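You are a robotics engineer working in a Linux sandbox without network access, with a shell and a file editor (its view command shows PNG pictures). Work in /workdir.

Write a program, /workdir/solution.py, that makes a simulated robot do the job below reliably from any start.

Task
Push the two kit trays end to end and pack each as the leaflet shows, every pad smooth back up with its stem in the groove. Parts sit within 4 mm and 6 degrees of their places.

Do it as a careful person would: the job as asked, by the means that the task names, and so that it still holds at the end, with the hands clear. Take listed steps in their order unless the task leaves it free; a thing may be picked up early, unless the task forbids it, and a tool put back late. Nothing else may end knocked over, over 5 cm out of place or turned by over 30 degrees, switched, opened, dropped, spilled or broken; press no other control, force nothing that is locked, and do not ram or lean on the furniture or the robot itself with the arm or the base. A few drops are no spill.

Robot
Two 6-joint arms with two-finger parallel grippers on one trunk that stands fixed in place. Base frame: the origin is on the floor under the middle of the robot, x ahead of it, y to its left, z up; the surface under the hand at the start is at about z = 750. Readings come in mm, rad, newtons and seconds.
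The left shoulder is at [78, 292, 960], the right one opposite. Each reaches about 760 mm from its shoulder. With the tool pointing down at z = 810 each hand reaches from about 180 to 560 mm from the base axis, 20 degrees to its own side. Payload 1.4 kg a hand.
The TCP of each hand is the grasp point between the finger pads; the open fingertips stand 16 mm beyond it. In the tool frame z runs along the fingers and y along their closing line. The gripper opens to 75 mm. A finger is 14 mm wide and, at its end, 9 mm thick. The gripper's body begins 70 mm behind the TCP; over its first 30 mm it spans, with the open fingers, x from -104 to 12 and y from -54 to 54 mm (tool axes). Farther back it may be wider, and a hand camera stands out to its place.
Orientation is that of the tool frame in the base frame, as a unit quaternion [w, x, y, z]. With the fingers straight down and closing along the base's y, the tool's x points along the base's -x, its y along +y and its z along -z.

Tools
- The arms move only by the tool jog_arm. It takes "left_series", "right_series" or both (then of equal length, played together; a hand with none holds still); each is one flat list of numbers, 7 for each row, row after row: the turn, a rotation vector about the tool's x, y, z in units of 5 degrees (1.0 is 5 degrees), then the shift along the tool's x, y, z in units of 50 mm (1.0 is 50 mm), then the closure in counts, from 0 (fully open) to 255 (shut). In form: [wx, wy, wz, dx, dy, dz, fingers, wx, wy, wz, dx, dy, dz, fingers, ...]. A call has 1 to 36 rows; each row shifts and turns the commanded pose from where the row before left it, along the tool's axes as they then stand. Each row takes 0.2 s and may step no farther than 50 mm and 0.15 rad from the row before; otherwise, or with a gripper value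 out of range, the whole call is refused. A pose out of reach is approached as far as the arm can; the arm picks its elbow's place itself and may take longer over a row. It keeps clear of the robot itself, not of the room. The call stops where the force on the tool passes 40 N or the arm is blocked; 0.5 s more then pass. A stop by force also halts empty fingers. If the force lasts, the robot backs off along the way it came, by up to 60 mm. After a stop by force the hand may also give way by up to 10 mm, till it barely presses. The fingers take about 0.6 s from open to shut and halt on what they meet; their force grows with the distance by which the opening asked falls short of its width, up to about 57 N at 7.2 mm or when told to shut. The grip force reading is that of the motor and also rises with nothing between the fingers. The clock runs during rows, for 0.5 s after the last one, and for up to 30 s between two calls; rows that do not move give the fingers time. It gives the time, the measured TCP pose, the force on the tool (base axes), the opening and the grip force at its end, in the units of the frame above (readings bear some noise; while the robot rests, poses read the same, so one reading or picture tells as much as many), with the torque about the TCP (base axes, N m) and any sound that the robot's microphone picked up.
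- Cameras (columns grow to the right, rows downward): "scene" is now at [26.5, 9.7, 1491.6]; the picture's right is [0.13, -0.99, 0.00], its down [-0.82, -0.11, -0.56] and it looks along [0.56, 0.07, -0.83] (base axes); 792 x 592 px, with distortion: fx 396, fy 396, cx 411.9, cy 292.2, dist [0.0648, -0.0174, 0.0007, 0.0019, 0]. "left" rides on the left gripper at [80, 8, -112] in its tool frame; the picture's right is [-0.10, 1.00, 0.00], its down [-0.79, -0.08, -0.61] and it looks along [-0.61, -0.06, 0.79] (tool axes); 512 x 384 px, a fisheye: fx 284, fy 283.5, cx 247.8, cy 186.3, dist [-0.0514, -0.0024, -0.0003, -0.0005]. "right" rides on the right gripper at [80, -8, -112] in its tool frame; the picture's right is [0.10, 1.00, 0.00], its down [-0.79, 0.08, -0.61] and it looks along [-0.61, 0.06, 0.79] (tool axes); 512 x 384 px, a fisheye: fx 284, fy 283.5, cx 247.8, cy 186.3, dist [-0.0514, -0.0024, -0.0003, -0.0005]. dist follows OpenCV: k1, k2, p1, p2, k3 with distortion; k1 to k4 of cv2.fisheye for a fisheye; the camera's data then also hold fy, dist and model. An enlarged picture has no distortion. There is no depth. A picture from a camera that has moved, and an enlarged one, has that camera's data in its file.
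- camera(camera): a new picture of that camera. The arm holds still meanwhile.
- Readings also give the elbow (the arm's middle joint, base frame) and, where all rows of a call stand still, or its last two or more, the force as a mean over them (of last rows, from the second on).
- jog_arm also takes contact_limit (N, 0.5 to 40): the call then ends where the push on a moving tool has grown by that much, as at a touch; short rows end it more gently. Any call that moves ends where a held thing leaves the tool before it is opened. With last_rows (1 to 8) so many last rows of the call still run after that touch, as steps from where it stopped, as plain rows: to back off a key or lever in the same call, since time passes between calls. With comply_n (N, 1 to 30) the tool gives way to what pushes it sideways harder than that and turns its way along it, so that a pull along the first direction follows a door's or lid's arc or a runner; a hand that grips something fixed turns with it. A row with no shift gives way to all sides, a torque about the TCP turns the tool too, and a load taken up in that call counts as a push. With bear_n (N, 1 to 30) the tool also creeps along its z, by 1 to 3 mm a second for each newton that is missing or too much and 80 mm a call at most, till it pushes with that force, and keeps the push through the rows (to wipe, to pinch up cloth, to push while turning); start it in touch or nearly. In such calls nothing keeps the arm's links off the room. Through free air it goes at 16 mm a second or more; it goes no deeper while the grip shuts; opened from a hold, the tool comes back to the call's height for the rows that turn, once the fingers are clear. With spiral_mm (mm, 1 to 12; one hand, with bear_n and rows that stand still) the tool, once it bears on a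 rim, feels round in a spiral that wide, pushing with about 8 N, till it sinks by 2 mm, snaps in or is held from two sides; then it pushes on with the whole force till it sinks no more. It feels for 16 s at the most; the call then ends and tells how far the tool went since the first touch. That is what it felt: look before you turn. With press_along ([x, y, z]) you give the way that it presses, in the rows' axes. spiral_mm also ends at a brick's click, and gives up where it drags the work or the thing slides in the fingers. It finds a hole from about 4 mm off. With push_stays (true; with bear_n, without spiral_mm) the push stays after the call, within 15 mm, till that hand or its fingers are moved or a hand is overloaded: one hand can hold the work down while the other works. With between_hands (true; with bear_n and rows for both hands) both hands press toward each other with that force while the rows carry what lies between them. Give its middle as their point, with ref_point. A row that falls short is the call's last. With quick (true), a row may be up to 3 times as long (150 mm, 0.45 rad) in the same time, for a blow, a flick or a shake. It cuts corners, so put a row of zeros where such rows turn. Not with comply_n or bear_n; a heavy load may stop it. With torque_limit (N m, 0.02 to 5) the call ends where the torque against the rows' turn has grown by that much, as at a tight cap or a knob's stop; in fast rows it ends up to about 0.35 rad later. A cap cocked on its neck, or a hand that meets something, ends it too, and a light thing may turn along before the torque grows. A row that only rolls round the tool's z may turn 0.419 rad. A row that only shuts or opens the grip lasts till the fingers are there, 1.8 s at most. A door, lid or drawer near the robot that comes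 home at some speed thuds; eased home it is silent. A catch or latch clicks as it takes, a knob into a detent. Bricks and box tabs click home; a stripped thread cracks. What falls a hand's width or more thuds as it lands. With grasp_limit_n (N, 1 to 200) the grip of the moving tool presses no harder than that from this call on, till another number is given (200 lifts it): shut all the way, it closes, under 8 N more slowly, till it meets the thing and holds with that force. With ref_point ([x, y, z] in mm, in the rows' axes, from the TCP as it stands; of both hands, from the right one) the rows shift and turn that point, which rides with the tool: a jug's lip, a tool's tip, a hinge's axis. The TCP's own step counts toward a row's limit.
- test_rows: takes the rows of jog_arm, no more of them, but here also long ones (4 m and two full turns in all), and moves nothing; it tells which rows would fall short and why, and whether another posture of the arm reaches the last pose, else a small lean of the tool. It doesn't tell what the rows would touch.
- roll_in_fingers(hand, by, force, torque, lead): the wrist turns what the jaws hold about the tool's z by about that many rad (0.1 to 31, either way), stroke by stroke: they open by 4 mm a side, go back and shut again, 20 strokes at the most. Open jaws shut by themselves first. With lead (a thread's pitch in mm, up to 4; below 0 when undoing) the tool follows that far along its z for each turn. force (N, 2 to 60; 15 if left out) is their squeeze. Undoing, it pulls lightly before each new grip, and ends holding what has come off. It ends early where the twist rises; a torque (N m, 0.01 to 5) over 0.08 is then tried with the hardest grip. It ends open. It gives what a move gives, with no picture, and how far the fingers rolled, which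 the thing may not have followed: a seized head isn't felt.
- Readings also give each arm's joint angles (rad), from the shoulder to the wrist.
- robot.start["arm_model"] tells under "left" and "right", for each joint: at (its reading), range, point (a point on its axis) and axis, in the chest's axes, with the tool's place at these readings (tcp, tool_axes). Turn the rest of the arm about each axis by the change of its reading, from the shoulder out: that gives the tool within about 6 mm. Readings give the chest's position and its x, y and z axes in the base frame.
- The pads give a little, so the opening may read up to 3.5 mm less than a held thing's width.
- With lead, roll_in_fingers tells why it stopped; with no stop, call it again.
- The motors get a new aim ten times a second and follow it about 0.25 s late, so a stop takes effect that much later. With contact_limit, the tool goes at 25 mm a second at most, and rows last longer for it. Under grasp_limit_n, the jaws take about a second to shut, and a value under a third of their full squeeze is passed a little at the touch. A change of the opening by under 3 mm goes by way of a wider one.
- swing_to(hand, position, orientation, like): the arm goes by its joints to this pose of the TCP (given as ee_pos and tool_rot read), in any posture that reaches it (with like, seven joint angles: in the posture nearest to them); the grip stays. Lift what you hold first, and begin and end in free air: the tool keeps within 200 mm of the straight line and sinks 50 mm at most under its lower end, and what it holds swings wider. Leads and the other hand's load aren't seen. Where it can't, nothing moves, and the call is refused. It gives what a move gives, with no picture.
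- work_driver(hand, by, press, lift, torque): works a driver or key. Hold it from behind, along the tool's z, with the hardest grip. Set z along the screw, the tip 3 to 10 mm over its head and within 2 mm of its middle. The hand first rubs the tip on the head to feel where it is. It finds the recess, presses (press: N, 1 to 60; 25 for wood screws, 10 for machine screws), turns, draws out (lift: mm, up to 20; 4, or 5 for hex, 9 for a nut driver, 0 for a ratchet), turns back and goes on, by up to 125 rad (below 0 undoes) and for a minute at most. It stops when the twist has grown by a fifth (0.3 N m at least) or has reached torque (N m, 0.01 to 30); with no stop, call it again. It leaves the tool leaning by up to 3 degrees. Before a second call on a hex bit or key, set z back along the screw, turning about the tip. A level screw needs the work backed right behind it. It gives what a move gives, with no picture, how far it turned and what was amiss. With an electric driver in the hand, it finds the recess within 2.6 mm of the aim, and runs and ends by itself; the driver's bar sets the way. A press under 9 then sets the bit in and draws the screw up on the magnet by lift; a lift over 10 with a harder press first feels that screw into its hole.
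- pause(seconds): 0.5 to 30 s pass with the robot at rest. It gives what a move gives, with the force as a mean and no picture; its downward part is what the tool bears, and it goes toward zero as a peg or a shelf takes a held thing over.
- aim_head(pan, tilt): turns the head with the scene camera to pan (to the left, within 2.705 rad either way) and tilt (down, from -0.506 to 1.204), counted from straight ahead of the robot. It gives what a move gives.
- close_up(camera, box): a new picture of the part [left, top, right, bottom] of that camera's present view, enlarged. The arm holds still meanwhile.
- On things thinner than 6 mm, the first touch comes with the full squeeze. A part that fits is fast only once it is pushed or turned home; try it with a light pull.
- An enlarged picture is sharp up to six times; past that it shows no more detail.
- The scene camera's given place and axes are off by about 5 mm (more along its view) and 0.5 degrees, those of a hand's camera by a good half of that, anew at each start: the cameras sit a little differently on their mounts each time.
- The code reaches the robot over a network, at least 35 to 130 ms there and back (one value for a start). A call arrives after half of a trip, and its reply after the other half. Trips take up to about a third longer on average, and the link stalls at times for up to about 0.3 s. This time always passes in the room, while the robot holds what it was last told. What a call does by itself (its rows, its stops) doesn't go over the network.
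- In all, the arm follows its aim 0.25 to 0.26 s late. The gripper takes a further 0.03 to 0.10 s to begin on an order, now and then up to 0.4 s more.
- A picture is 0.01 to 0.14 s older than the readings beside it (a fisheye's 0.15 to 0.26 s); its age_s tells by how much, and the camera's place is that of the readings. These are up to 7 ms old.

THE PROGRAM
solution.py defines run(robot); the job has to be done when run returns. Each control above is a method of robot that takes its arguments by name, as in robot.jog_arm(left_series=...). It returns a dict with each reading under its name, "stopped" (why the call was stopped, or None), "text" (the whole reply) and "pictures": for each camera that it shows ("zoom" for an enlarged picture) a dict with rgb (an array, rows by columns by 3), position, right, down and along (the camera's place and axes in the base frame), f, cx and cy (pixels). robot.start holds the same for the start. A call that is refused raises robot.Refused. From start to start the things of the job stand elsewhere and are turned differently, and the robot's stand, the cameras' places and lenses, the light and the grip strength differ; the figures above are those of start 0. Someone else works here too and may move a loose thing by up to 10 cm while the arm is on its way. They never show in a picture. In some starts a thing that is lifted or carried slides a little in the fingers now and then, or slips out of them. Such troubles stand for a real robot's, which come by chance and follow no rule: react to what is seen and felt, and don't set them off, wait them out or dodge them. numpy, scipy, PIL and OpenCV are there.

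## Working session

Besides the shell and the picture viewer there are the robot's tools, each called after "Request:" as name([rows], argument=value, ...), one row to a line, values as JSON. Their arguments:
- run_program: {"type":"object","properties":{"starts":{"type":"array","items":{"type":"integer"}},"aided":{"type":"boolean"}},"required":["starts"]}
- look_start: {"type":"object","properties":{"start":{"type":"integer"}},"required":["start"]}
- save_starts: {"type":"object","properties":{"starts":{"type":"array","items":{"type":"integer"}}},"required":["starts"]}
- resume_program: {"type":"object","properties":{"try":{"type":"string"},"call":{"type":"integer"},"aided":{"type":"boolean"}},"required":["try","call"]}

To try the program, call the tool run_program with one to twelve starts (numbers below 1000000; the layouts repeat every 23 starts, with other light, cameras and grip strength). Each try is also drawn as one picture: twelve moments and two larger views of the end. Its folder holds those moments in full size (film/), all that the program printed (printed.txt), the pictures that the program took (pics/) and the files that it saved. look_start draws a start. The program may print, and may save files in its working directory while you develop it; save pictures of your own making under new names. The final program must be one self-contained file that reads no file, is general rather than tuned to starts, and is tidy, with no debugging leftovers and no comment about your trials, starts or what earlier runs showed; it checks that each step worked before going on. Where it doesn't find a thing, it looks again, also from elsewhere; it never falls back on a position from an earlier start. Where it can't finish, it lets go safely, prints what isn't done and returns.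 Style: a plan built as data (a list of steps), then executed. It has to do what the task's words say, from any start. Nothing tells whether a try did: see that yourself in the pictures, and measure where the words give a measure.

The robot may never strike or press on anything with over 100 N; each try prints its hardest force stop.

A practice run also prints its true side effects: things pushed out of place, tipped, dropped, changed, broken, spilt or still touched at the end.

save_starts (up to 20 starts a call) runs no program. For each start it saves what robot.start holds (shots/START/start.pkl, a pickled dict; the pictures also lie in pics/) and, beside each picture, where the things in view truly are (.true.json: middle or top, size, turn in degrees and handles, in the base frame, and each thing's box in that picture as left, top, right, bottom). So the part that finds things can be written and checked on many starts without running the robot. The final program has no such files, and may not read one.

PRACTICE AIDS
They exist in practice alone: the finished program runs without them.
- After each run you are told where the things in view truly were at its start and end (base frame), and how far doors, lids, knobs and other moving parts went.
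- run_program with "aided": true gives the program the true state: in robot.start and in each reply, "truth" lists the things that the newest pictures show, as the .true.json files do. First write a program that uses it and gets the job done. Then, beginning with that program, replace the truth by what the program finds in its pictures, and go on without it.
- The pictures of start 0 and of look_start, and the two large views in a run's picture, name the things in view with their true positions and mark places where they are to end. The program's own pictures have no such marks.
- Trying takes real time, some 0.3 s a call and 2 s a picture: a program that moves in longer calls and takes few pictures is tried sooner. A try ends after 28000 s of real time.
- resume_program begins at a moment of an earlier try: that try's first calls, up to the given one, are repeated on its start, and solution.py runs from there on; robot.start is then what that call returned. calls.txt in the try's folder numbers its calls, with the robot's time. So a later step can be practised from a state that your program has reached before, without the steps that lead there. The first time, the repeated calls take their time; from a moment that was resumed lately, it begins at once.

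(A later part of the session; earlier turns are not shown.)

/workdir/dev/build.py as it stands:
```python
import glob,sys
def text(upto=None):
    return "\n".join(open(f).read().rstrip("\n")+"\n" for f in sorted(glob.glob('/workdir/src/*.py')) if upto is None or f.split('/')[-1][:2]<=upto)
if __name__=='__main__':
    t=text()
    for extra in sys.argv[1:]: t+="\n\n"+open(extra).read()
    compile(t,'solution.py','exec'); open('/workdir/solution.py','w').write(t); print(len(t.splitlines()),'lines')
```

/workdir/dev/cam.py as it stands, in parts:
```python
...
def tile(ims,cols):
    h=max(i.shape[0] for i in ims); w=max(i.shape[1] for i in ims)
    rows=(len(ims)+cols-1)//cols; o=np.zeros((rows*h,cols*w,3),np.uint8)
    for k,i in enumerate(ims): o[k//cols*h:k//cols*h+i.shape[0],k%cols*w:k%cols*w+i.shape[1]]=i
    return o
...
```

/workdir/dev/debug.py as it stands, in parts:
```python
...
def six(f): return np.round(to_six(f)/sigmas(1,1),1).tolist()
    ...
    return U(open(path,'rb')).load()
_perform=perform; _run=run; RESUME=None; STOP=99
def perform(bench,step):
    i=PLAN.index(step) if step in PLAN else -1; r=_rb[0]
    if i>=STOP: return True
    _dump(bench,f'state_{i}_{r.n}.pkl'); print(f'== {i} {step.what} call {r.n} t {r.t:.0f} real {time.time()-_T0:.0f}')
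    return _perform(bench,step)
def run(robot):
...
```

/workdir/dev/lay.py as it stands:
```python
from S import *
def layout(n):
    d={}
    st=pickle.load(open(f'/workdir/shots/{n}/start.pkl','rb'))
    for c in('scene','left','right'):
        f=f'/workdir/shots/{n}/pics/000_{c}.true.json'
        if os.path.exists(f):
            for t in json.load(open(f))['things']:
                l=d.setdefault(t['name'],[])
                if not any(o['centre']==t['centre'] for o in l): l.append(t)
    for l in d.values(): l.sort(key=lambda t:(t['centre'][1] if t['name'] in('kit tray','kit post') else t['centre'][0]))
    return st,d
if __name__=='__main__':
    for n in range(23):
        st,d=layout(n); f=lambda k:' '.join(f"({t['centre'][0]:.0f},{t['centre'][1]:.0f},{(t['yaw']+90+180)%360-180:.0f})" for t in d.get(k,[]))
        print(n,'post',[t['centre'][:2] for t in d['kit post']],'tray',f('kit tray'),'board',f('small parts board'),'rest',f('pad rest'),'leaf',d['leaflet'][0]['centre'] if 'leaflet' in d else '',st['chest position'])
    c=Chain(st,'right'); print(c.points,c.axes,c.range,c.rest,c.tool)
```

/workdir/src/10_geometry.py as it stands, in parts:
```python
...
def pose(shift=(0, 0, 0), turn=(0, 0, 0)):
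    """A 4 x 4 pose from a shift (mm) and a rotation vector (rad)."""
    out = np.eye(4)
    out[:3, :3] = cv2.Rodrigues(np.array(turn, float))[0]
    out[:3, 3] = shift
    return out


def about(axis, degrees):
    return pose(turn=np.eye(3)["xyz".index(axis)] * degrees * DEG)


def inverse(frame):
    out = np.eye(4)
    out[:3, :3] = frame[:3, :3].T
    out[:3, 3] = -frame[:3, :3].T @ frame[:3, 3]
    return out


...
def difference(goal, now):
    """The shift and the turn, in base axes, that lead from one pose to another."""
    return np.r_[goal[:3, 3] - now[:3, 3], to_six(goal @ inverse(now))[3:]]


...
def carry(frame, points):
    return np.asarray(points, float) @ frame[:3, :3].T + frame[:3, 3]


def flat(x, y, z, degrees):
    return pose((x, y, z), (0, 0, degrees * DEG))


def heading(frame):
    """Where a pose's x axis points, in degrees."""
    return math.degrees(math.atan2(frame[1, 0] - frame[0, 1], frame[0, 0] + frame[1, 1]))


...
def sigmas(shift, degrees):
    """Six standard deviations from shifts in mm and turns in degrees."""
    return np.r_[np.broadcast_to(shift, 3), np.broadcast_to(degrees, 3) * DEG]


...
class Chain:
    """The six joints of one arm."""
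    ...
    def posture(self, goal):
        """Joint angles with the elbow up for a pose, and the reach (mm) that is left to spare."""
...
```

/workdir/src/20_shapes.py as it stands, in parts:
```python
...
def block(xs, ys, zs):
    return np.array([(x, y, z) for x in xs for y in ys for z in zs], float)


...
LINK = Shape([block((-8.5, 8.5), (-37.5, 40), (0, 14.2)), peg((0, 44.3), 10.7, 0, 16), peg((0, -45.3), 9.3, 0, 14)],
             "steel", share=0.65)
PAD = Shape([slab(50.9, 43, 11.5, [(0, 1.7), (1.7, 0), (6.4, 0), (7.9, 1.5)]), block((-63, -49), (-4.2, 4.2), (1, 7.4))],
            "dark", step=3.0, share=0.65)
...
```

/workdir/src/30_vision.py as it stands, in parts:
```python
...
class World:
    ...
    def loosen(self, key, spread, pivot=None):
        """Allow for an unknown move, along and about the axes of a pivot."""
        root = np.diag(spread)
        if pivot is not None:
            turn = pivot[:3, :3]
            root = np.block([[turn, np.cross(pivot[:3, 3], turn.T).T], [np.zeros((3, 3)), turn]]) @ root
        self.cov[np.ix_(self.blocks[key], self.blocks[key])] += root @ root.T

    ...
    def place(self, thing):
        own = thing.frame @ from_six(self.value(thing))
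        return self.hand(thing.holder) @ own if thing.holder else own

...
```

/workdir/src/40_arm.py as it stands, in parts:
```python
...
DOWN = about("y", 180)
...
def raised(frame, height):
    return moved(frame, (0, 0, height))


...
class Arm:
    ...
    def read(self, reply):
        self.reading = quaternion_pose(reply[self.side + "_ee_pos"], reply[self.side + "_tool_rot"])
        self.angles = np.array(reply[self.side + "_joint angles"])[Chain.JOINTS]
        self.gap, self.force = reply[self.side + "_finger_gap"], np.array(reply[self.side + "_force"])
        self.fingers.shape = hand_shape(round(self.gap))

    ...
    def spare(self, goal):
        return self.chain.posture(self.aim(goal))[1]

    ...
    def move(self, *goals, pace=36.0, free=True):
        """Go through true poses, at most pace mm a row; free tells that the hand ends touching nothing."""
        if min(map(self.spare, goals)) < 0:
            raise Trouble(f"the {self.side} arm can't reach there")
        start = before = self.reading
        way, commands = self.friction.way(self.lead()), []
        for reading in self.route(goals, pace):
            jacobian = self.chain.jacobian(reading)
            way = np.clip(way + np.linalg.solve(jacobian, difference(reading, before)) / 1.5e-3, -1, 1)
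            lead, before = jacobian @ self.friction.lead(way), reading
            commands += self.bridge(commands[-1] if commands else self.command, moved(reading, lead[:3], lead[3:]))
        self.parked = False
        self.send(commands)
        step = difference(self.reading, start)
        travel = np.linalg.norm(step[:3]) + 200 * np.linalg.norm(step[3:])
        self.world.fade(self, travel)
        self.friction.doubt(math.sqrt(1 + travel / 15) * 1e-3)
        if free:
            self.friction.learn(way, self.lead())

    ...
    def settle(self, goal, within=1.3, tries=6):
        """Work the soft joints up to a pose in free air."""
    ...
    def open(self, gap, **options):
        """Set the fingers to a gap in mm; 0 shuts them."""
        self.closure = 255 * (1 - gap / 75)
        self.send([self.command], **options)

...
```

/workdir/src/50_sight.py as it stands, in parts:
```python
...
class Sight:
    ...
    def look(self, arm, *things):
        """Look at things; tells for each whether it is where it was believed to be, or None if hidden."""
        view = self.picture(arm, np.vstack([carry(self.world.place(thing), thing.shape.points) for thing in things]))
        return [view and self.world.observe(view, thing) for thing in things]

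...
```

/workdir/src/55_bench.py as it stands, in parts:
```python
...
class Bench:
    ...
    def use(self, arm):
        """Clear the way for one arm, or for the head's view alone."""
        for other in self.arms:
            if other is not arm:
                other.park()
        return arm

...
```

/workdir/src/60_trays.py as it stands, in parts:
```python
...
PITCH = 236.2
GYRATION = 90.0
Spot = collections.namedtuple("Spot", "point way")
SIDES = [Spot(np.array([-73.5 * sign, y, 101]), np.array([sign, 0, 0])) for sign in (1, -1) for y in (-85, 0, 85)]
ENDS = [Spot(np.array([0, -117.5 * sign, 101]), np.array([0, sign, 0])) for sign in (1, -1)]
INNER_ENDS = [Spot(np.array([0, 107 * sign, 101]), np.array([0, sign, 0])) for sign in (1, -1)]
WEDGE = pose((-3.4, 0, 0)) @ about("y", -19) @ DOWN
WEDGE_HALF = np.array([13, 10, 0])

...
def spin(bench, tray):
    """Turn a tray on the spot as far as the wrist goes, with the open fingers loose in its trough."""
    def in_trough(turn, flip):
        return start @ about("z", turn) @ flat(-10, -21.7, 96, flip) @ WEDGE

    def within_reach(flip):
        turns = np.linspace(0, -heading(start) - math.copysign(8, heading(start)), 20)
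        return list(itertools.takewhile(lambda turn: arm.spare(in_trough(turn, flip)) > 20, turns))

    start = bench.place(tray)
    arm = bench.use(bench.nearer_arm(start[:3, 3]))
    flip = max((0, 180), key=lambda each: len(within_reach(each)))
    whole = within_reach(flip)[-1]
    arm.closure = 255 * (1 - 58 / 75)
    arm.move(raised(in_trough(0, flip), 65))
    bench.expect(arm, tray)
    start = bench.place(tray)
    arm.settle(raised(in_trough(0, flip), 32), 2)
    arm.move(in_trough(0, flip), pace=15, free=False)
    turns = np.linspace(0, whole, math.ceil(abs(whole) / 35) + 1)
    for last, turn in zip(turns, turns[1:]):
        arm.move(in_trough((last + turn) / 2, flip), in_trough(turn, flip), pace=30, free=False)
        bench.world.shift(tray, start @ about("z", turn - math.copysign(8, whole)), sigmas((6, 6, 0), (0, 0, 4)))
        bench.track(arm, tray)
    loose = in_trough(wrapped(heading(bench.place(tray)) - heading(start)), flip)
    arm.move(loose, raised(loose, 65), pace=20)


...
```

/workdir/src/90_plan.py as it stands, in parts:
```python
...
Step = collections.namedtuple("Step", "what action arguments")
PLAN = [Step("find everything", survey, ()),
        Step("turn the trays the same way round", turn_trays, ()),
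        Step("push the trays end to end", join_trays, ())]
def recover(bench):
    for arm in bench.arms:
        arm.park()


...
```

```bash
cd /workdir
cat > dev/x_probe.py <<'EOF'
def probe(bench):
    a = bench.use(bench.right); t = bench.trays[0]; w = bench.world
    a.closure = 255
    T = bench.place(t)
    for name, X, Y, z0, z1 in (('wall', 23, 10, 120, 104), ('box2', -6, 10, 112, 90), ('box2b', -6, -55, 112, 90), ('box3', -22.5, 10, 95, 68)):
        g = lambda z: T @ pose((X, Y, z)) @ DOWN
        a.move(g(170)); bench.sight.look(a, t); T = bench.place(t); a.settle(g(124)); a.move(g(z0), pace=10); a.move(g(z1), pace=5, free=False)
        print('TOP', name, six(inverse(T) @ a.hand)[:3], a.force); a.move(g(z0 + 5), g(160))
    for depth in (-10, -4, 4, 12, 24, 36):
        for sign in (1, -1):
            T = bench.place(t); way = np.array([0, sign, 0.])
            p = way * -117.5 + (0, 0, 101 - depth)
            g = lambda d: T @ pose(p - way * d) @ DOWN
            a.move(raised(g(32), 50 + depth)); a.settle(g(32), 2)
            a.move(g(2 + max(depth, 0) * .2), pace=8, free=False)
            w.loosen(t, sigmas((8, 8, 0), (0, 0, 3))); r = bench.sight.look(None, t)
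            h = (inverse(bench.place(t)) @ a.hand)[:3, 3]
            print('RIM', sign, r, 'tool z at rim top %.1f' % (h[2] - 101.5), 'offset %.1f' % ((p - h) @ way), 'moved %.1f' % (difference(bench.place(t), T)[:3] @ way), a.force, a.gap)
            a.move(g(32), raised(g(32), 50 + depth))
PLAN[1:] = [Step('probe', probe, ())]
RESUME='016_start15/state_1_35.pkl'
EOF
sed -i 's/^    return _perform(bench,step)/    return _perform(bench,step) if RETRY else _once(bench,step)/; s/RESUME=None; STOP=99/RESUME=None; STOP=99; RETRY=False/' dev/debug.py
cat >> dev/debug.py <<'EOF'
def _once(bench,step):
    try: step.action(bench,*step.arguments); return True
    except Trouble as e:
        print('TROUBLE',e); recover(bench); return False
EOF
python dev/build.py dev/debug.py dev/x_probe.py
```

```text
1278 lines
```

Request:
resume_program(try="016_start15", call=35, aided=true)

```text
start 15: the program crashed; ended at 214 s after 88 calls; force stops 0; side effects: none; picture: runs/017_start15/film.png
truly, at the start (base frame, mm): kit post middle [518.0, 149.0, 804.0], turned 0.0 degrees; kit link arm middle [281.0, -416.0, 764.0], turned -81.0 degrees; kit charging pad middle [330.0, 424.0, 788.0], turned -83.0 degrees; kit screw pouch middle [484.0, -392.0, 771.0], turned -83.0 degrees; kit cable bundle middle [378.0, -405.0, 764.0], turned -85.0 degrees; kit tray middle [360.0, -159.0, 801.0], turned -86.0 degrees; kit post middle [518.0, -96.0, 804.0], turned 0.0 degrees; kit link arm middle [328.0, -410.0, 764.0], turned -84.0 degrees; kit charging pad middle [474.0, 436.0, 788.0], turned -88.0 degrees; kit screw pouch middle [534.0, -387.0, 771.0], turned -83.0 degrees; kit cable bundle middle [434.0, -398.0, 764.0], turned -82.0 degrees; kit tray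 middle [338.0, 180.0, 801.0], turned -90.0 degrees; small parts board middle [400.0, -402.0, 759.0], turned -83.0 degrees; post rest middle [508.0, 25.0, 775.0], turned -90.0 degrees; pad rest middle [402.0, 430.0, 767.0], turned -86.0 degrees; leaflet middle [666.0, 44.0, 1017.0], turned -90.0 degrees
truly, at the end (base frame, mm): kit post middle [518.0, 149.0, 804.0], turned 0.0 degrees; kit link arm middle [281.0, -416.0, 764.0], turned -81.0 degrees; kit charging pad middle [330.0, 424.0, 788.0], turned -83.0 degrees; kit screw pouch middle [484.0, -392.0, 771.0], turned -83.0 degrees; kit cable bundle middle [378.0, -405.0, 764.0], turned -85.0 degrees; kit tray middle [362.0, -161.0, 801.0], turned -86.0 degrees; kit post middle [518.0, -96.0, 804.0], turned 0.0 degrees; kit link arm middle [328.0, -410.0, 764.0], turned -84.0 degrees; kit charging pad middle [474.0, 436.0, 788.0], turned -88.0 degrees; kit screw pouch middle [534.0, -387.0, 771.0], turned -83.0 degrees; kit cable bundle middle [434.0, -398.0, 764.0], turned -82.0 degrees; kit tray middle [338.0, 180.0, 801.0], turned -90.0 degrees; post rest middle [508.0, 25.0, 775.0], turned -90.0 degrees; leaflet middle [666.0, 44.0, 1017.0], turned -90.0 degrees; pad rest middle [402.0, 430.0, 767.0], turned -86.0 degrees; small parts board middle [400.0, -402.0, 759.0], turned -83.0 degrees
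: True 0.85 L324 d=[0.2, -5.7, 0.0, 0.0, -0.0, 0.1]
RIM -1 [True] tool z at rim top 2.8 offset 8.2 moved 5.7 [3.6 4.2 0.3] 0.1
  settle r x1 [-0.4, -0.9, -1.8, -0.0, 0.1, 0.2]
  v9 s tray 2: True 0.89 L684 d=[0.0, 4.9, 0.0, -0.0, -0.0, -0.1]
RIM 1 [True] tool z at rim top -3.4 offset 8.4 moved 4.9 [ 1.1 -0.7 -1.3] 0.1
  settle r x1 [0.3, -0.1, 1.3, -0.2, -0.5, -0.0]
  v10 s tray 2: True 0.84 L316 d=[0.3, -4.9, 0.0, 0.0, -0.0, -0.1]
RIM -1 [True] tool z at rim top -5.0 offset 8.4 moved 4.8 [ 2.9  3.1 -0.3] 0.1
  settle r x1 [0.9, 0.4, -0.2, 0.1, 0.0, 0.1]
  v11 s tray 2: True 0.91 L684 d=[0.4, 10.0, 0.0, 0.0, -0.0, -0.1]
RIM 1 [True] tool z at rim top -11.6 offset 14.4 moved 10.0 [ 2.3 -0.6 -0.2] 0.1
  settle r x1 [-0.3, 1.4, 0.3, 0.0, 0.1, -0.3]
  v12 s tray 2: True 0.71/0.73 L308 d=[0.3, -9.6, 0.0, 0.0, -0.0, -0.0]
RIM -1 [True] tool z at rim top -12.4 offset 14.1 moved 9.5 [ 2.9  3.4 -0.3] 0.1
  settle r x3 [0.1, -0.4, 0.1, 0.1, -0.0, -0.2]
  v13 s tray 2: True 0.90 L672 d=[0.5, 8.2, 0.0, -0.0, -0.0, -0.2]
RIM 1 [True] tool z at rim top -22.6 offset 16.5 moved 8.2 [ 3.  -1.1  0.2] 0.1
  settle r x1 [0.2, 1.6, 0.7, 0.0, -0.0, 0.0]
  v14 s tray 2: True 0.68/0.66 L284 d=[0.3, -9.4, 0.0, 0.0, -0.0, 0.2]
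RIM -1 [True] tool z at rim top -26.8 offset 16.1 moved 9.3 [ 3.   3.4 -1.2] 0.1
  settle r x1 [-1.3, -0.3, 0.1, 0.1, 0.5, 0.0]
  v15 s tray 2: True 0.92 L660 d=[0.6, 12.6, 0.0, -0.0, 0.0, 0.0]
RIM 1 [True] tool z at rim top -38.3 offset 22.1 moved 12.6 [ 2.3 -0.7 -0.6] 0.1
  settle r x1 [-0.4, 0.7, -0.0, 0.3, -0.2, 0.1]
  v16 s tray 2: True 0.78/0.79 L252 d=[1.1, -13.0, 0.0, 0.0, 0.0, 0.0]
RIM -1 [True] tool z at rim top -38.4 offset 22.4 moved 12.9 [ 2.1  3.2 -0.2] 0.1
Traceback (most recent call last):
  File "solution.py", line 1235, in run
    b.use(None)
    ~~~~~^^^^^^
  File "solution.py", line 938, in use
    other.park()
    ~~~~~~~~~~^^
  File "solution.py", line 807, in park
    self.move(raised(here, max(0, 960 - here[2, 3])), flat(190, 500 * outward, 1020, 30 * outward) @ DOWN)
    ~~~~~~~~~^^^^^^^^^^^^^^^^^^^^^^^^^^^^^^^^^^^^^^^^^^^^^^^^^^^^^^^^^^^^^^^^^^^^^^^^^^^^^^^^^^^^^^^^^^^^^
  File "solution.py", line 762, in move
    raise Trouble(f"the {self.side} arm can't reach there")
<run_path>.Trouble: the right arm can't reach there
```

```bash
cd /workdir; ls runs | tail -2; grep -E "TOP|RIM|TROU|==" runs/017*/printed.txt | cut -c1-150
```

```text
016_start15
017_start15
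== 1 probe call 35 t 0 real 43
TOP wall [24.3, 9.7, 115.5] [3.5 1.4 9.2]
TOP box2 [-5.4, 9.8, 102.8] [ 0.5  0.9 11.8]
TOP box2b [-5.7, -55.1, 96.9] [-1.  -0.1  5.9]
TOP box3 [-22.6, 10.8, 84.8] [ 1.2 -0.9 11.6]
RIM 1 [True] tool z at rim top 9.9 offset 7.7 moved 3.6 [ 2.5 -0.2 -0.4] 0.1
RIM -1 [True] tool z at rim top 8.2 offset 7.5 moved 4.2 [ 3.1  3.4 -0.4] 0.1
RIM 1 [True] tool z at rim top 3.3 offset 8.6 moved 5.9 [-3.3 -1.   0.2] 0.1
RIM -1 [True] tool z at rim top 2.8 offset 8.2 moved 5.7 [3.6 4.2 0.3] 0.1
RIM 1 [True] tool z at rim top -3.4 offset 8.4 moved 4.9 [ 1.1 -0.7 -1.3] 0.1
RIM -1 [True] tool z at rim top -5.0 offset 8.4 moved 4.8 [ 2.9  3.1 -0.3] 0.1
RIM 1 [True] tool z at rim top -11.6 offset 14.4 moved 10.0 [ 2.3 -0.6 -0.2] 0.1
RIM -1 [True] tool z at rim top -12.4 offset 14.1 moved 9.5 [ 2.9  3.4 -0.3] 0.1
RIM 1 [True] tool z at rim top -22.6 offset 16.5 moved 8.2 [ 3.  -1.1  0.2] 0.1
RIM -1 [True] tool z at rim top -26.8 offset 16.1 moved 9.3 [ 3.   3.4 -1.2] 0.1
RIM 1 [True] tool z at rim top -38.3 offset 22.1 moved 12.6 [ 2.3 -0.7 -0.6] 0.1
RIM -1 [True] tool z at rim top -38.4 offset 22.4 moved 12.9 [ 2.1  3.2 -0.2] 0.1
```

```bash
cd /workdir
python - <<'EOF'
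p='src/40_arm.py'; s=open(p).read()
s=s.replace("if min(map(self.spare, goals)) < 0:","if self.spare(goals[-1]) < 0:")
open(p,'w').write(s)
p='src/60_trays.py'; s=open(p).read()
s=s.replace(", 101])",", 106])").replace("107 * sign","105 * sign")
s=s.replace('WEDGE = pose((-3.4, 0, 0)) @ about("y", -19) @ DOWN','WEDGE = pose((-3.2, 0, 0)) @ about("y", -25) @ DOWN').replace("np.array([13, 10, 0])","np.array([9.5, 8, 0])")
s=s.replace("flat(-10, -21.7, 96, flip)","flat(-10, -21.7, 100, flip)").replace("math.copysign(8, heading(start))","math.copysign(SLACK, heading(start))").replace("math.copysign(8, whole)","math.copysign(SLACK, whole)")
s=s.replace("GYRATION = 90.0\n","GYRATION = 90.0\nSLACK = 20.0\n").replace("(1 - 58 / 75)","(1 - 62 / 75)")
open(p,'w').write(s)
p='src/20_shapes.py'; s=open(p).read()
s+='''

def hand_points(gap):
    """Points all over what the gripper and its camera can touch with, in the tool's frame."""
    def filled(*spans):
        return block(*(np.linspace(low, high, int(abs(high - low) / 9) + 2) for low, high in spans))

    fingers = [filled((back, 7), (side * gap / 2, side * (gap / 2 + thick)), zs) for side in (1, -1)
               for zs, back, thick in (((3, -8), -33, 8.5), ((-8, -16), -34, 14.5), ((-16, -32), -53, 16.5),
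                                       ((-32, -50), -75, 22.5), ((-50, -70), -100, 27))]
    return np.vstack(fingers + [filled((-104, 12), (-54, 54), (-70, -75)), filled((66, 94), (-22, 22), (-98, -126)),
                                filled((12, 66), (-12, 12), (-100, -105))])
'''
open(p,'w').write(s)
EOF
cd dev; cat > reach2.py <<'EOF'
from lay import *
def grip(x,y,z,roll,tilt): return flat(x,y,z,roll)@about('y',-tilt)@DOWN@pose((-7,0,-16))
G={'post':lambda t,r=0:grip(-2,44.9,21.5,0,t),'link':lambda t,r=90:grip(0,0,9,r,t),'pad':lambda t,r=0:grip(-61,0,2,r,t),'pouch':lambda t,r=0:grip(-10,0,25,r,t),'cable':lambda t,r=0:grip(0,1.7,3,r,t)}
GOAL={'post':pose((-10.6,2.3,53.3))@about('y',-3),'link':pose((44.7,-40,85)),'pad':pose((14,-27.8,98)),'pouch':pose((-27.3,-76.7,84.5))@about('y',-11)@pose((0,0,-15)),'cable':pose((13,87,76))@about('y',10)}
def frames(n):
    st,d=layout(n); F={}
    for k,name,h,dx,dz in (('tray','kit tray',90,0,750),('post','kit post',0,-7,800.5),('link','kit link arm',90,0,756),('pad','kit charging pad',90,11.5,784),('pouch','kit screw pouch',0,0,756),('cable','kit cable bundle',0,0,756)):
        F[k]=[flat(*t['centre'][:2],dz,t['yaw']+h)@pose((dx,0,0)) for t in d[name]]
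    posts=F['post'][0][0,3]; x,y=F['tray'][1][:2,3]
    mid=np.clip(np.clip(y-118,-10,30),max(carry(f,LINK.points)[:,1].max() for f in F['link'])+256,min(carry(f,PAD.points)[:,1].min() for f in F['pad'])-256)
    x=np.clip(x,posts-190,posts-174)
    return st,F,[flat(x,mid+s*118,750,0) for s in(-1,1)]
if __name__=='__main__':
  T=range(-10,61,5)
  for n in range(23):
    st,F,tr=frames(n); C={s:Chain(st,s) for s in('left','right')}
    def ok(arm,k,f,r=None,up=40):
        g=[t for t in T if min(C[arm].posture(raised(f@(G[k](t) if r is None else G[k](t,r)),h))[1] for h in(0,up))>12]
        return f'{g[0]}:{g[-1]}' if g else '--'
    o=f'{n:2d} x{tr[0][0,3]:.0f} m{tr[0][1,3]+118:.0f} '
    o+='post R '+ok('right','post',F['post'][0],up=25)+' '+ok('right','post',tr[0]@GOAL['post'])+' L '+ok('left','post',F['post'][1],up=25)+' '+ok('left','post',tr[1]@GOAL['post'])
    o+=' |link '+' '.join(ok('right','link',f,up=110) for f in F['link'])+' > '+' '.join(ok('right','link',t@GOAL['link']) for t in tr)+' ;-90 '+' '.join(ok('right','link',f,-90) for f in F['link'])+' > '+' '.join(ok('right','link',t@GOAL['link'],-90) for t in tr)
    o+=' |pad '+' '.join(ok('left','pad',f,up=90) for f in F['pad'])+' > '+' '.join(ok('left','pad',t@GOAL['pad'],up=25) for t in tr)
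    o+=' |pch '+' '.join(ok('right','pouch',f,up=90) for f in F['pouch'])+' > '+' '.join(ok('right','pouch',t@GOAL['pouch']) for t in tr)
    o+=' |cab '+' '.join(ok('right','cable',f,up=110) for f in F['cable'])+' > '+' '.join(ok('right','cable',t@GOAL['cable']) for t in tr)
    print(o)
EOF
python reach2.py
```

```text
 0 x421 m30 post R 45:60 -5:60 L 25:60 -10:60 |link -10:25 -10:30 > -10:60 40:60 ;-90 -10:60 -10:60 > -10:15 -- |pad -10:60 10:60 > 25:60 -10:60 |pch -- -- > -10:60 5:60 |cab -10:60 -10:60 > 20:60 --
 1 x387 m12 post R 20:60 -10:60 L 20:60 -10:60 |link -10:15 -10:20 > -10:60 30:60 ;-90 -10:60 -10:60 > -10:15 -- |pad -10:50 0:60 > 25:60 -10:60 |pch 0:60 -- > -10:55 -10:60 |cab -10:60 -10:60 > 10:60 --
 2 x387 m-41 post R 15:60 -10:60 L 30:60 -10:60 |link -- -- > -10:60 20:60 ;-90 -10:60 -10:60 > -10:25 -- |pad -10:60 -5:60 > 45:60 -10:60 |pch 25:60 55:60 > -10:45 -10:60 |cab -10:60 10:60 > 5:60 55:60
 3 x423 m-10 post R 30:60 -10:60 L 35:60 -10:60 |link -10:-10 -10:5 > -10:60 35:60 ;-90 -10:60 -10:60 > -10:25 -- |pad -10:60 10:60 > 40:60 -10:60 |pch 50:60 -- > -10:60 -5:60 |cab -10:60 15:60 > 15:60 --
 4 x437 m29 post R 35:60 -5:60 L 25:60 -10:60 |link -10:25 -10:35 > -5:60 45:60 ;-90 -10:60 -10:60 > -10:15 -- |pad -10:55 5:60 > 30:60 -10:60 |pch -- -- > -10:60 5:60 |cab -10:60 -5:60 > 25:60 --
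 5 x337 m-10 post R 5:60 -10:60 L 10:60 -10:60 |link -10:0 -10:10 > -10:60 15:60 ;-90 -10:60 -10:60 > -10:15 -- |pad -10:40 -10:60 > 25:60 -10:60 |pch -5:60 35:60 > -10:45 -10:60 |cab -10:60 -10:60 > 0:60 60:60
 6 x385 m-10 post R 20:60 -10:60 L 25:60 -10:60 |link -10:60 -10:10 > -10:60 25:60 ;-90 -10:10 -10:60 > -10:20 -- |pad -10:50 0:60 > 30:60 -10:60 |pch 5:60 55:60 > -10:50 -10:60 |cab -10:15 -10:60 > 5:60 --
 7 x337 m-10 post R 5:60 -10:60 L 10:60 -10:60 |link -10:-10 -10:5 > -10:60 15:60 ;-90 -10:60 -10:60 > -10:15 -- |pad -10:45 -10:60 > 25:60 -10:60 |pch -5:60 20:60 > -10:45 -10:60 |cab -10:60 -10:30 > 0:60 60:60
 8 x371 m-10 post R 20:60 -10:60 L 25:60 -10:60 |link -10:15 -10:25 > -10:60 20:60 ;-90 -10:60 -10:60 > -10:20 -- |pad -10:50 0:60 > 30:60 -10:60 |pch 30:60 -- > -10:50 -10:60 |cab -10:60 -10:60 > 5:60 --
 9 x387 m30 post R 35:60 -10:60 L 15:60 -10:60 |link -10:20 -10:30 > -10:60 30:60 ;-90 -10:60 -10:60 > -10:10 -- |pad -10:60 5:60 > 15:60 -10:60 |pch -10:60 -- > -10:60 -5:60 |cab -10:60 -10:60 > 10:60 --
10 x437 m30 post R 35:60 -5:60 L 25:60 -10:60 |link -10:30 -10:35 > -5:60 45:60 ;-90 -10:60 -10:60 > -10:15 -- |pad -10:60 15:60 > 25:60 -10:60 |pch -- -- > -10:60 5:60 |cab -10:60 -10:60 > 25:60 --
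11 x387 m-50 post R 15:60 -10:60 L 30:60 -10:60 |link -10:5 -10:15 > -10:60 15:60 ;-90 -10:60 -10:60 > -10:30 -- |pad -10:45 -5:60 > 50:60 -10:60 |pch 40:60 -- > -10:45 -10:60 |cab -10:60 5:60 > 5:60 50:60
12 x337 m12 post R 10:60 -10:60 L 10:60 -10:60 |link -- -10:0 > -10:60 20:60 ;-90 -10:60 -10:60 > -10:10 -- |pad -10:40 -10:60 > 15:60 -10:60 |pch -10:60 5:60 > -10:50 -10:60 |cab -10:60 -10:60 > 0:60 --
13 x437 m-10 post R 30:60 -5:60 L 35:60 -10:60 |link -- -10:-5 > -10:60 35:60 ;-90 -10:60 -10:60 > -10:20 -- |pad -10:60 10:60 > 40:60 -10:60 |pch 40:60 -- > -10:60 0:60 |cab -5:60 15:60 > 15:60 --
14 x387 m30 post R 20:60 -10:60 L 20:60 -10:60 |link -10:20 -10:30 > -10:60 30:60 ;-90 -10:60 -10:60 > -10:10 -- |pad -10:45 -5:60 > 15:60 -10:60 |pch 15:55 -- > -10:60 -5:60 |cab -10:60 -10:60 > 10:60 --
15 x337 m30 post R 15:60 -10:60 L 5:60 -10:55 |link -10:-5 -10:5 > -10:60 20:60 ;-90 -10:60 -10:60 > -10:5 -- |pad -10:45 -5:60 > 5:60 -10:60 |pch -10:60 5:60 > -10:50 -10:60 |cab -10:60 -10:60 > 0:60 --
16 x437 m30 post R 35:60 -5:60 L 25:60 -10:60 |link -10:30 -10:40 > -5:60 45:60 ;-90 -10:60 -10:60 > -10:15 -- |pad -10:60 10:60 > 25:60 -10:60 |pch -- -- > -10:60 5:60 |cab -10:60 0:55 > 25:60 --
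17 x437 m30 post R 35:60 -5:60 L 25:60 -10:60 |link -10:30 -10:40 > -5:60 45:60 ;-90 -10:60 -10:60 > -10:15 -- |pad -10:60 10:60 > 25:60 -10:60 |pch -- -- > -10:60 5:60 |cab -10:60 -- > 25:60 --
18 x437 m30 post R 45:60 -5:60 L 25:60 -10:60 |link -10:45 -10:50 > -5:60 45:60 ;-90 -10:45 -10:45 > -10:15 -- |pad -10:60 10:60 > 25:60 -10:60 |pch -- -- > -10:60 5:60 |cab -10:45 -10:35 > 25:60 --
19 x437 m30 post R 35:60 -5:60 L 25:60 -10:60 |link -10:25 -10:35 > -5:60 45:60 ;-90 -10:60 -10:60 > -10:15 -- |pad -10:60 10:60 > 25:60 -10:60 |pch -- -- > -10:60 5:60 |cab -10:60 0:60 > 25:60 --
20 x387 m12 post R 20:60 -10:60 L 20:60 -10:60 |link -10:15 -10:25 > -10:60 30:60 ;-90 -10:60 -10:60 > -10:15 -- |pad -10:50 0:60 > 25:60 -10:60 |pch 5:60 -- > -10:55 -10:60 |cab -10:60 -10:60 > 10:60 --
21 x421 m30 post R 35:60 -5:60 L 25:60 -10:60 |link -10:45 -10:50 > -5:60 40:60 ;-90 -10:45 -10:45 > -10:15 -- |pad -10:60 10:60 > 25:60 -10:60 |pch -- -- > -10:60 5:60 |cab -10:45 -10:35 > 20:60 --
22 x437 m-10 post R 30:60 -5:60 L 35:60 -10:60 |link -10:0 -10:10 > -10:60 35:60 ;-90 -10:60 -10:60 > -10:20 -- |pad -10:60 5:60 > 40:60 -10:60 |pch 55:60 -- > -10:60 0:60 |cab -10:60 30:60 > 15:60 --
```

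```bash
cd /workdir/dev; cat > reach3.py <<'EOF'
from reach2 import *
for n in range(23):
    st,F,tr=frames(n); C=Chain(st,'right'); o=f'{n:2d} '
    for k,z in(('pouch',25),('cable',3)):
      for f in F[k]:
        o+=f' {k} ({f[0,3]:.0f},{f[1,3]:.0f},{heading(f):.0f})'
        for t in(0,20,40):
            sg=1 if heading(f)<0 else -1
            g=[l for l in range(0,30) if min(C.posture(f@pose((0,0,z))@about('x',l*sg)@pose((0,0,-z))@G[k](t)@pose((0,0,-h)))[1] for h in(0,15))>8]
            o+=f' {g[0] if g else -1:2d}'
    print(o)
EOF
python reach3.py; ls ../runs/008_start15/pics | grep png | sed -n 8,34p | tr '\n' ' '
```

```text
 0  pouch (575,-334,-85)  1  0  0 pouch (625,-329,-85) 12  9 10 cable (469,-343,-87)  0  0  0 cable (525,-338,-84)  0  0  0
 1  pouch (526,-425,-92)  0  0  0 pouch (576,-427,-92)  5  1  0 cable (419,-421,-94)  0  0  0 cable (475,-423,-91)  0  0  0
 2  pouch (524,-542,-89)  7  0  0 pouch (574,-542,-89) 17  7  0 cable (417,-544,-91)  0  0  0 cable (473,-543,-88)  0  0  0
 3  pouch (591,-417,-81) 10  2  0 pouch (641,-410,-81) 21 13  8 cable (486,-434,-83)  0  0  0 cable (541,-425,-80)  0  0  0
 4  pouch (576,-387,-91)  3  0  0 pouch (626,-387,-91) 14 11 11 cable (469,-385,-93)  0  0  0 cable (525,-386,-90)  0  0  0
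 5  pouch (491,-481,-95)  0  0  0 pouch (541,-485,-95)  2  0  0 cable (384,-471,-97)  0  0  0 cable (440,-476,-94)  0  0  0
 6  pouch (525,-441,-88)  0  0  0 pouch (575,-439,-88)  7  1  0 cable (423,-429,94)  0 -1 -1 cable (474,-443,-87)  0  0  0
 7  pouch (477,-494,-94)  0  0  0 pouch (526,-498,-94)  1  0  0 cable (370,-487,-96)  0  0  0 cable (420,-513,74)  0  0 -1
 8  pouch (529,-492,-100)  0  0  0 pouch (578,-501,-100) 10  6  5 cable (423,-474,-102)  0  0  0 cable (478,-484,-99)  0  0  0
 9  pouch (524,-338,-86)  0  0  0 pouch (574,-335,-86)  1  0  0 cable (417,-345,-88)  0  0  0 cable (473,-342,-85)  0  0  0
10  pouch (569,-343,-88)  0  0  0 pouch (619,-342,-88) 11  8 10 cable (462,-346,-90)  0  0  0 cable (518,-345,-87)  0  0  0
11  pouch (531,-532,-99)  5  0  0 pouch (580,-540,-99) 15  9  6 cable (425,-515,-101)  0  0  0 cable (480,-524,-98)  0  0  0
12  pouch (477,-437,-86)  0  0  0 pouch (527,-433,-86)  0  0  0 cable (370,-444,-88)  0  0  0 cable (426,-440,-85)  0  0  0
13  pouch (574,-477,-85) 11  1  0 pouch (624,-472,-85) 22 12  6 cable (467,-486,-87)  0  0  0 cable (523,-481,-84)  1  0  0
14  pouch (546,-399,-92)  0  0  0 pouch (596,-401,-92)  8  5  5 cable (439,-395,-94)  0  0  0 cable (495,-397,-91)  0  0  0
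15  pouch (484,-392,-83)  0  0  0 pouch (534,-387,-83)  0  0  0 cable (378,-405,-85)  0  0  0 cable (434,-398,-82)  0  0  0
16  pouch (593,-355,-90)  5  3  5 pouch (643,-355,-90) 16 14 15 cable (486,-355,-92)  0  0  0 cable (542,-355,-89)  0  0  0
17  pouch (593,-355,-90)  5  3  4 pouch (643,-355,-90) 16 14 15 cable (486,-355,-92)  0  0  0 cable (553,-365,-97)  0  0  0
18  pouch (581,-310,-93)  1  2  6 pouch (631,-313,-93) 11 12 17 cable (474,-305,-95)  0  0  0 cable (530,-308,-92)  0  0  0
19  pouch (584,-386,-91)  5  2  2 pouch (634,-386,-91) 15 12 13 cable (477,-384,-93)  0  0  0 cable (533,-385,-90)  0  0  0
20  pouch (531,-433,-93)  0  0  0 pouch (581,-435,-93)  7  3  2 cable (424,-427,-95)  0  0  0 cable (480,-430,-92)  0  0  0
21  pouch (582,-379,-100)  2  3  7 pouch (631,-387,-100) 13 13 18 cable (476,-361,-102)  0  0  0 cable (531,-371,-99)  0  0  0
22  pouch (574,-469,-89)  9  2  0 pouch (624,-469,-89) 20 13  9 cable (467,-470,-91)  0  0  0 cable (543,-493,-90)  5  0  0
007_zoom.png 008_zoom.png 013_right.png 014_zoom.png 015_zoom.png 016_zoom.png 020_right.png 021_zoom.png 022_zoom.png 023_zoom.png 027_right.png 028_zoom.png 029_zoom.png 030_zoom.png 038_right.png 039_zoom.png 042_right.png 043_zoom.png 047_right.png 048_zoom.png 051_right.png 052_zoom.png 056_right.png 057_zoom.png 061_right.png 062_zoom.png 070_left.png 
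```

```bash
cd /workdir/dev; python - <<'EOF'
import cv2,numpy as np
from cam import tile
ims=[]
for n in ('013_right','016_zoom','020_right','023_zoom','027_right','030_zoom'):
    im=cv2.imread(f'../runs/008_start15/pics/{n}.png'); im=(255*(im/255.)**.7).astype('u1'); ims.append(im)
cv2.imwrite('../v/a.png',tile(ims,3))
EOF
```

```text
(no output)
```

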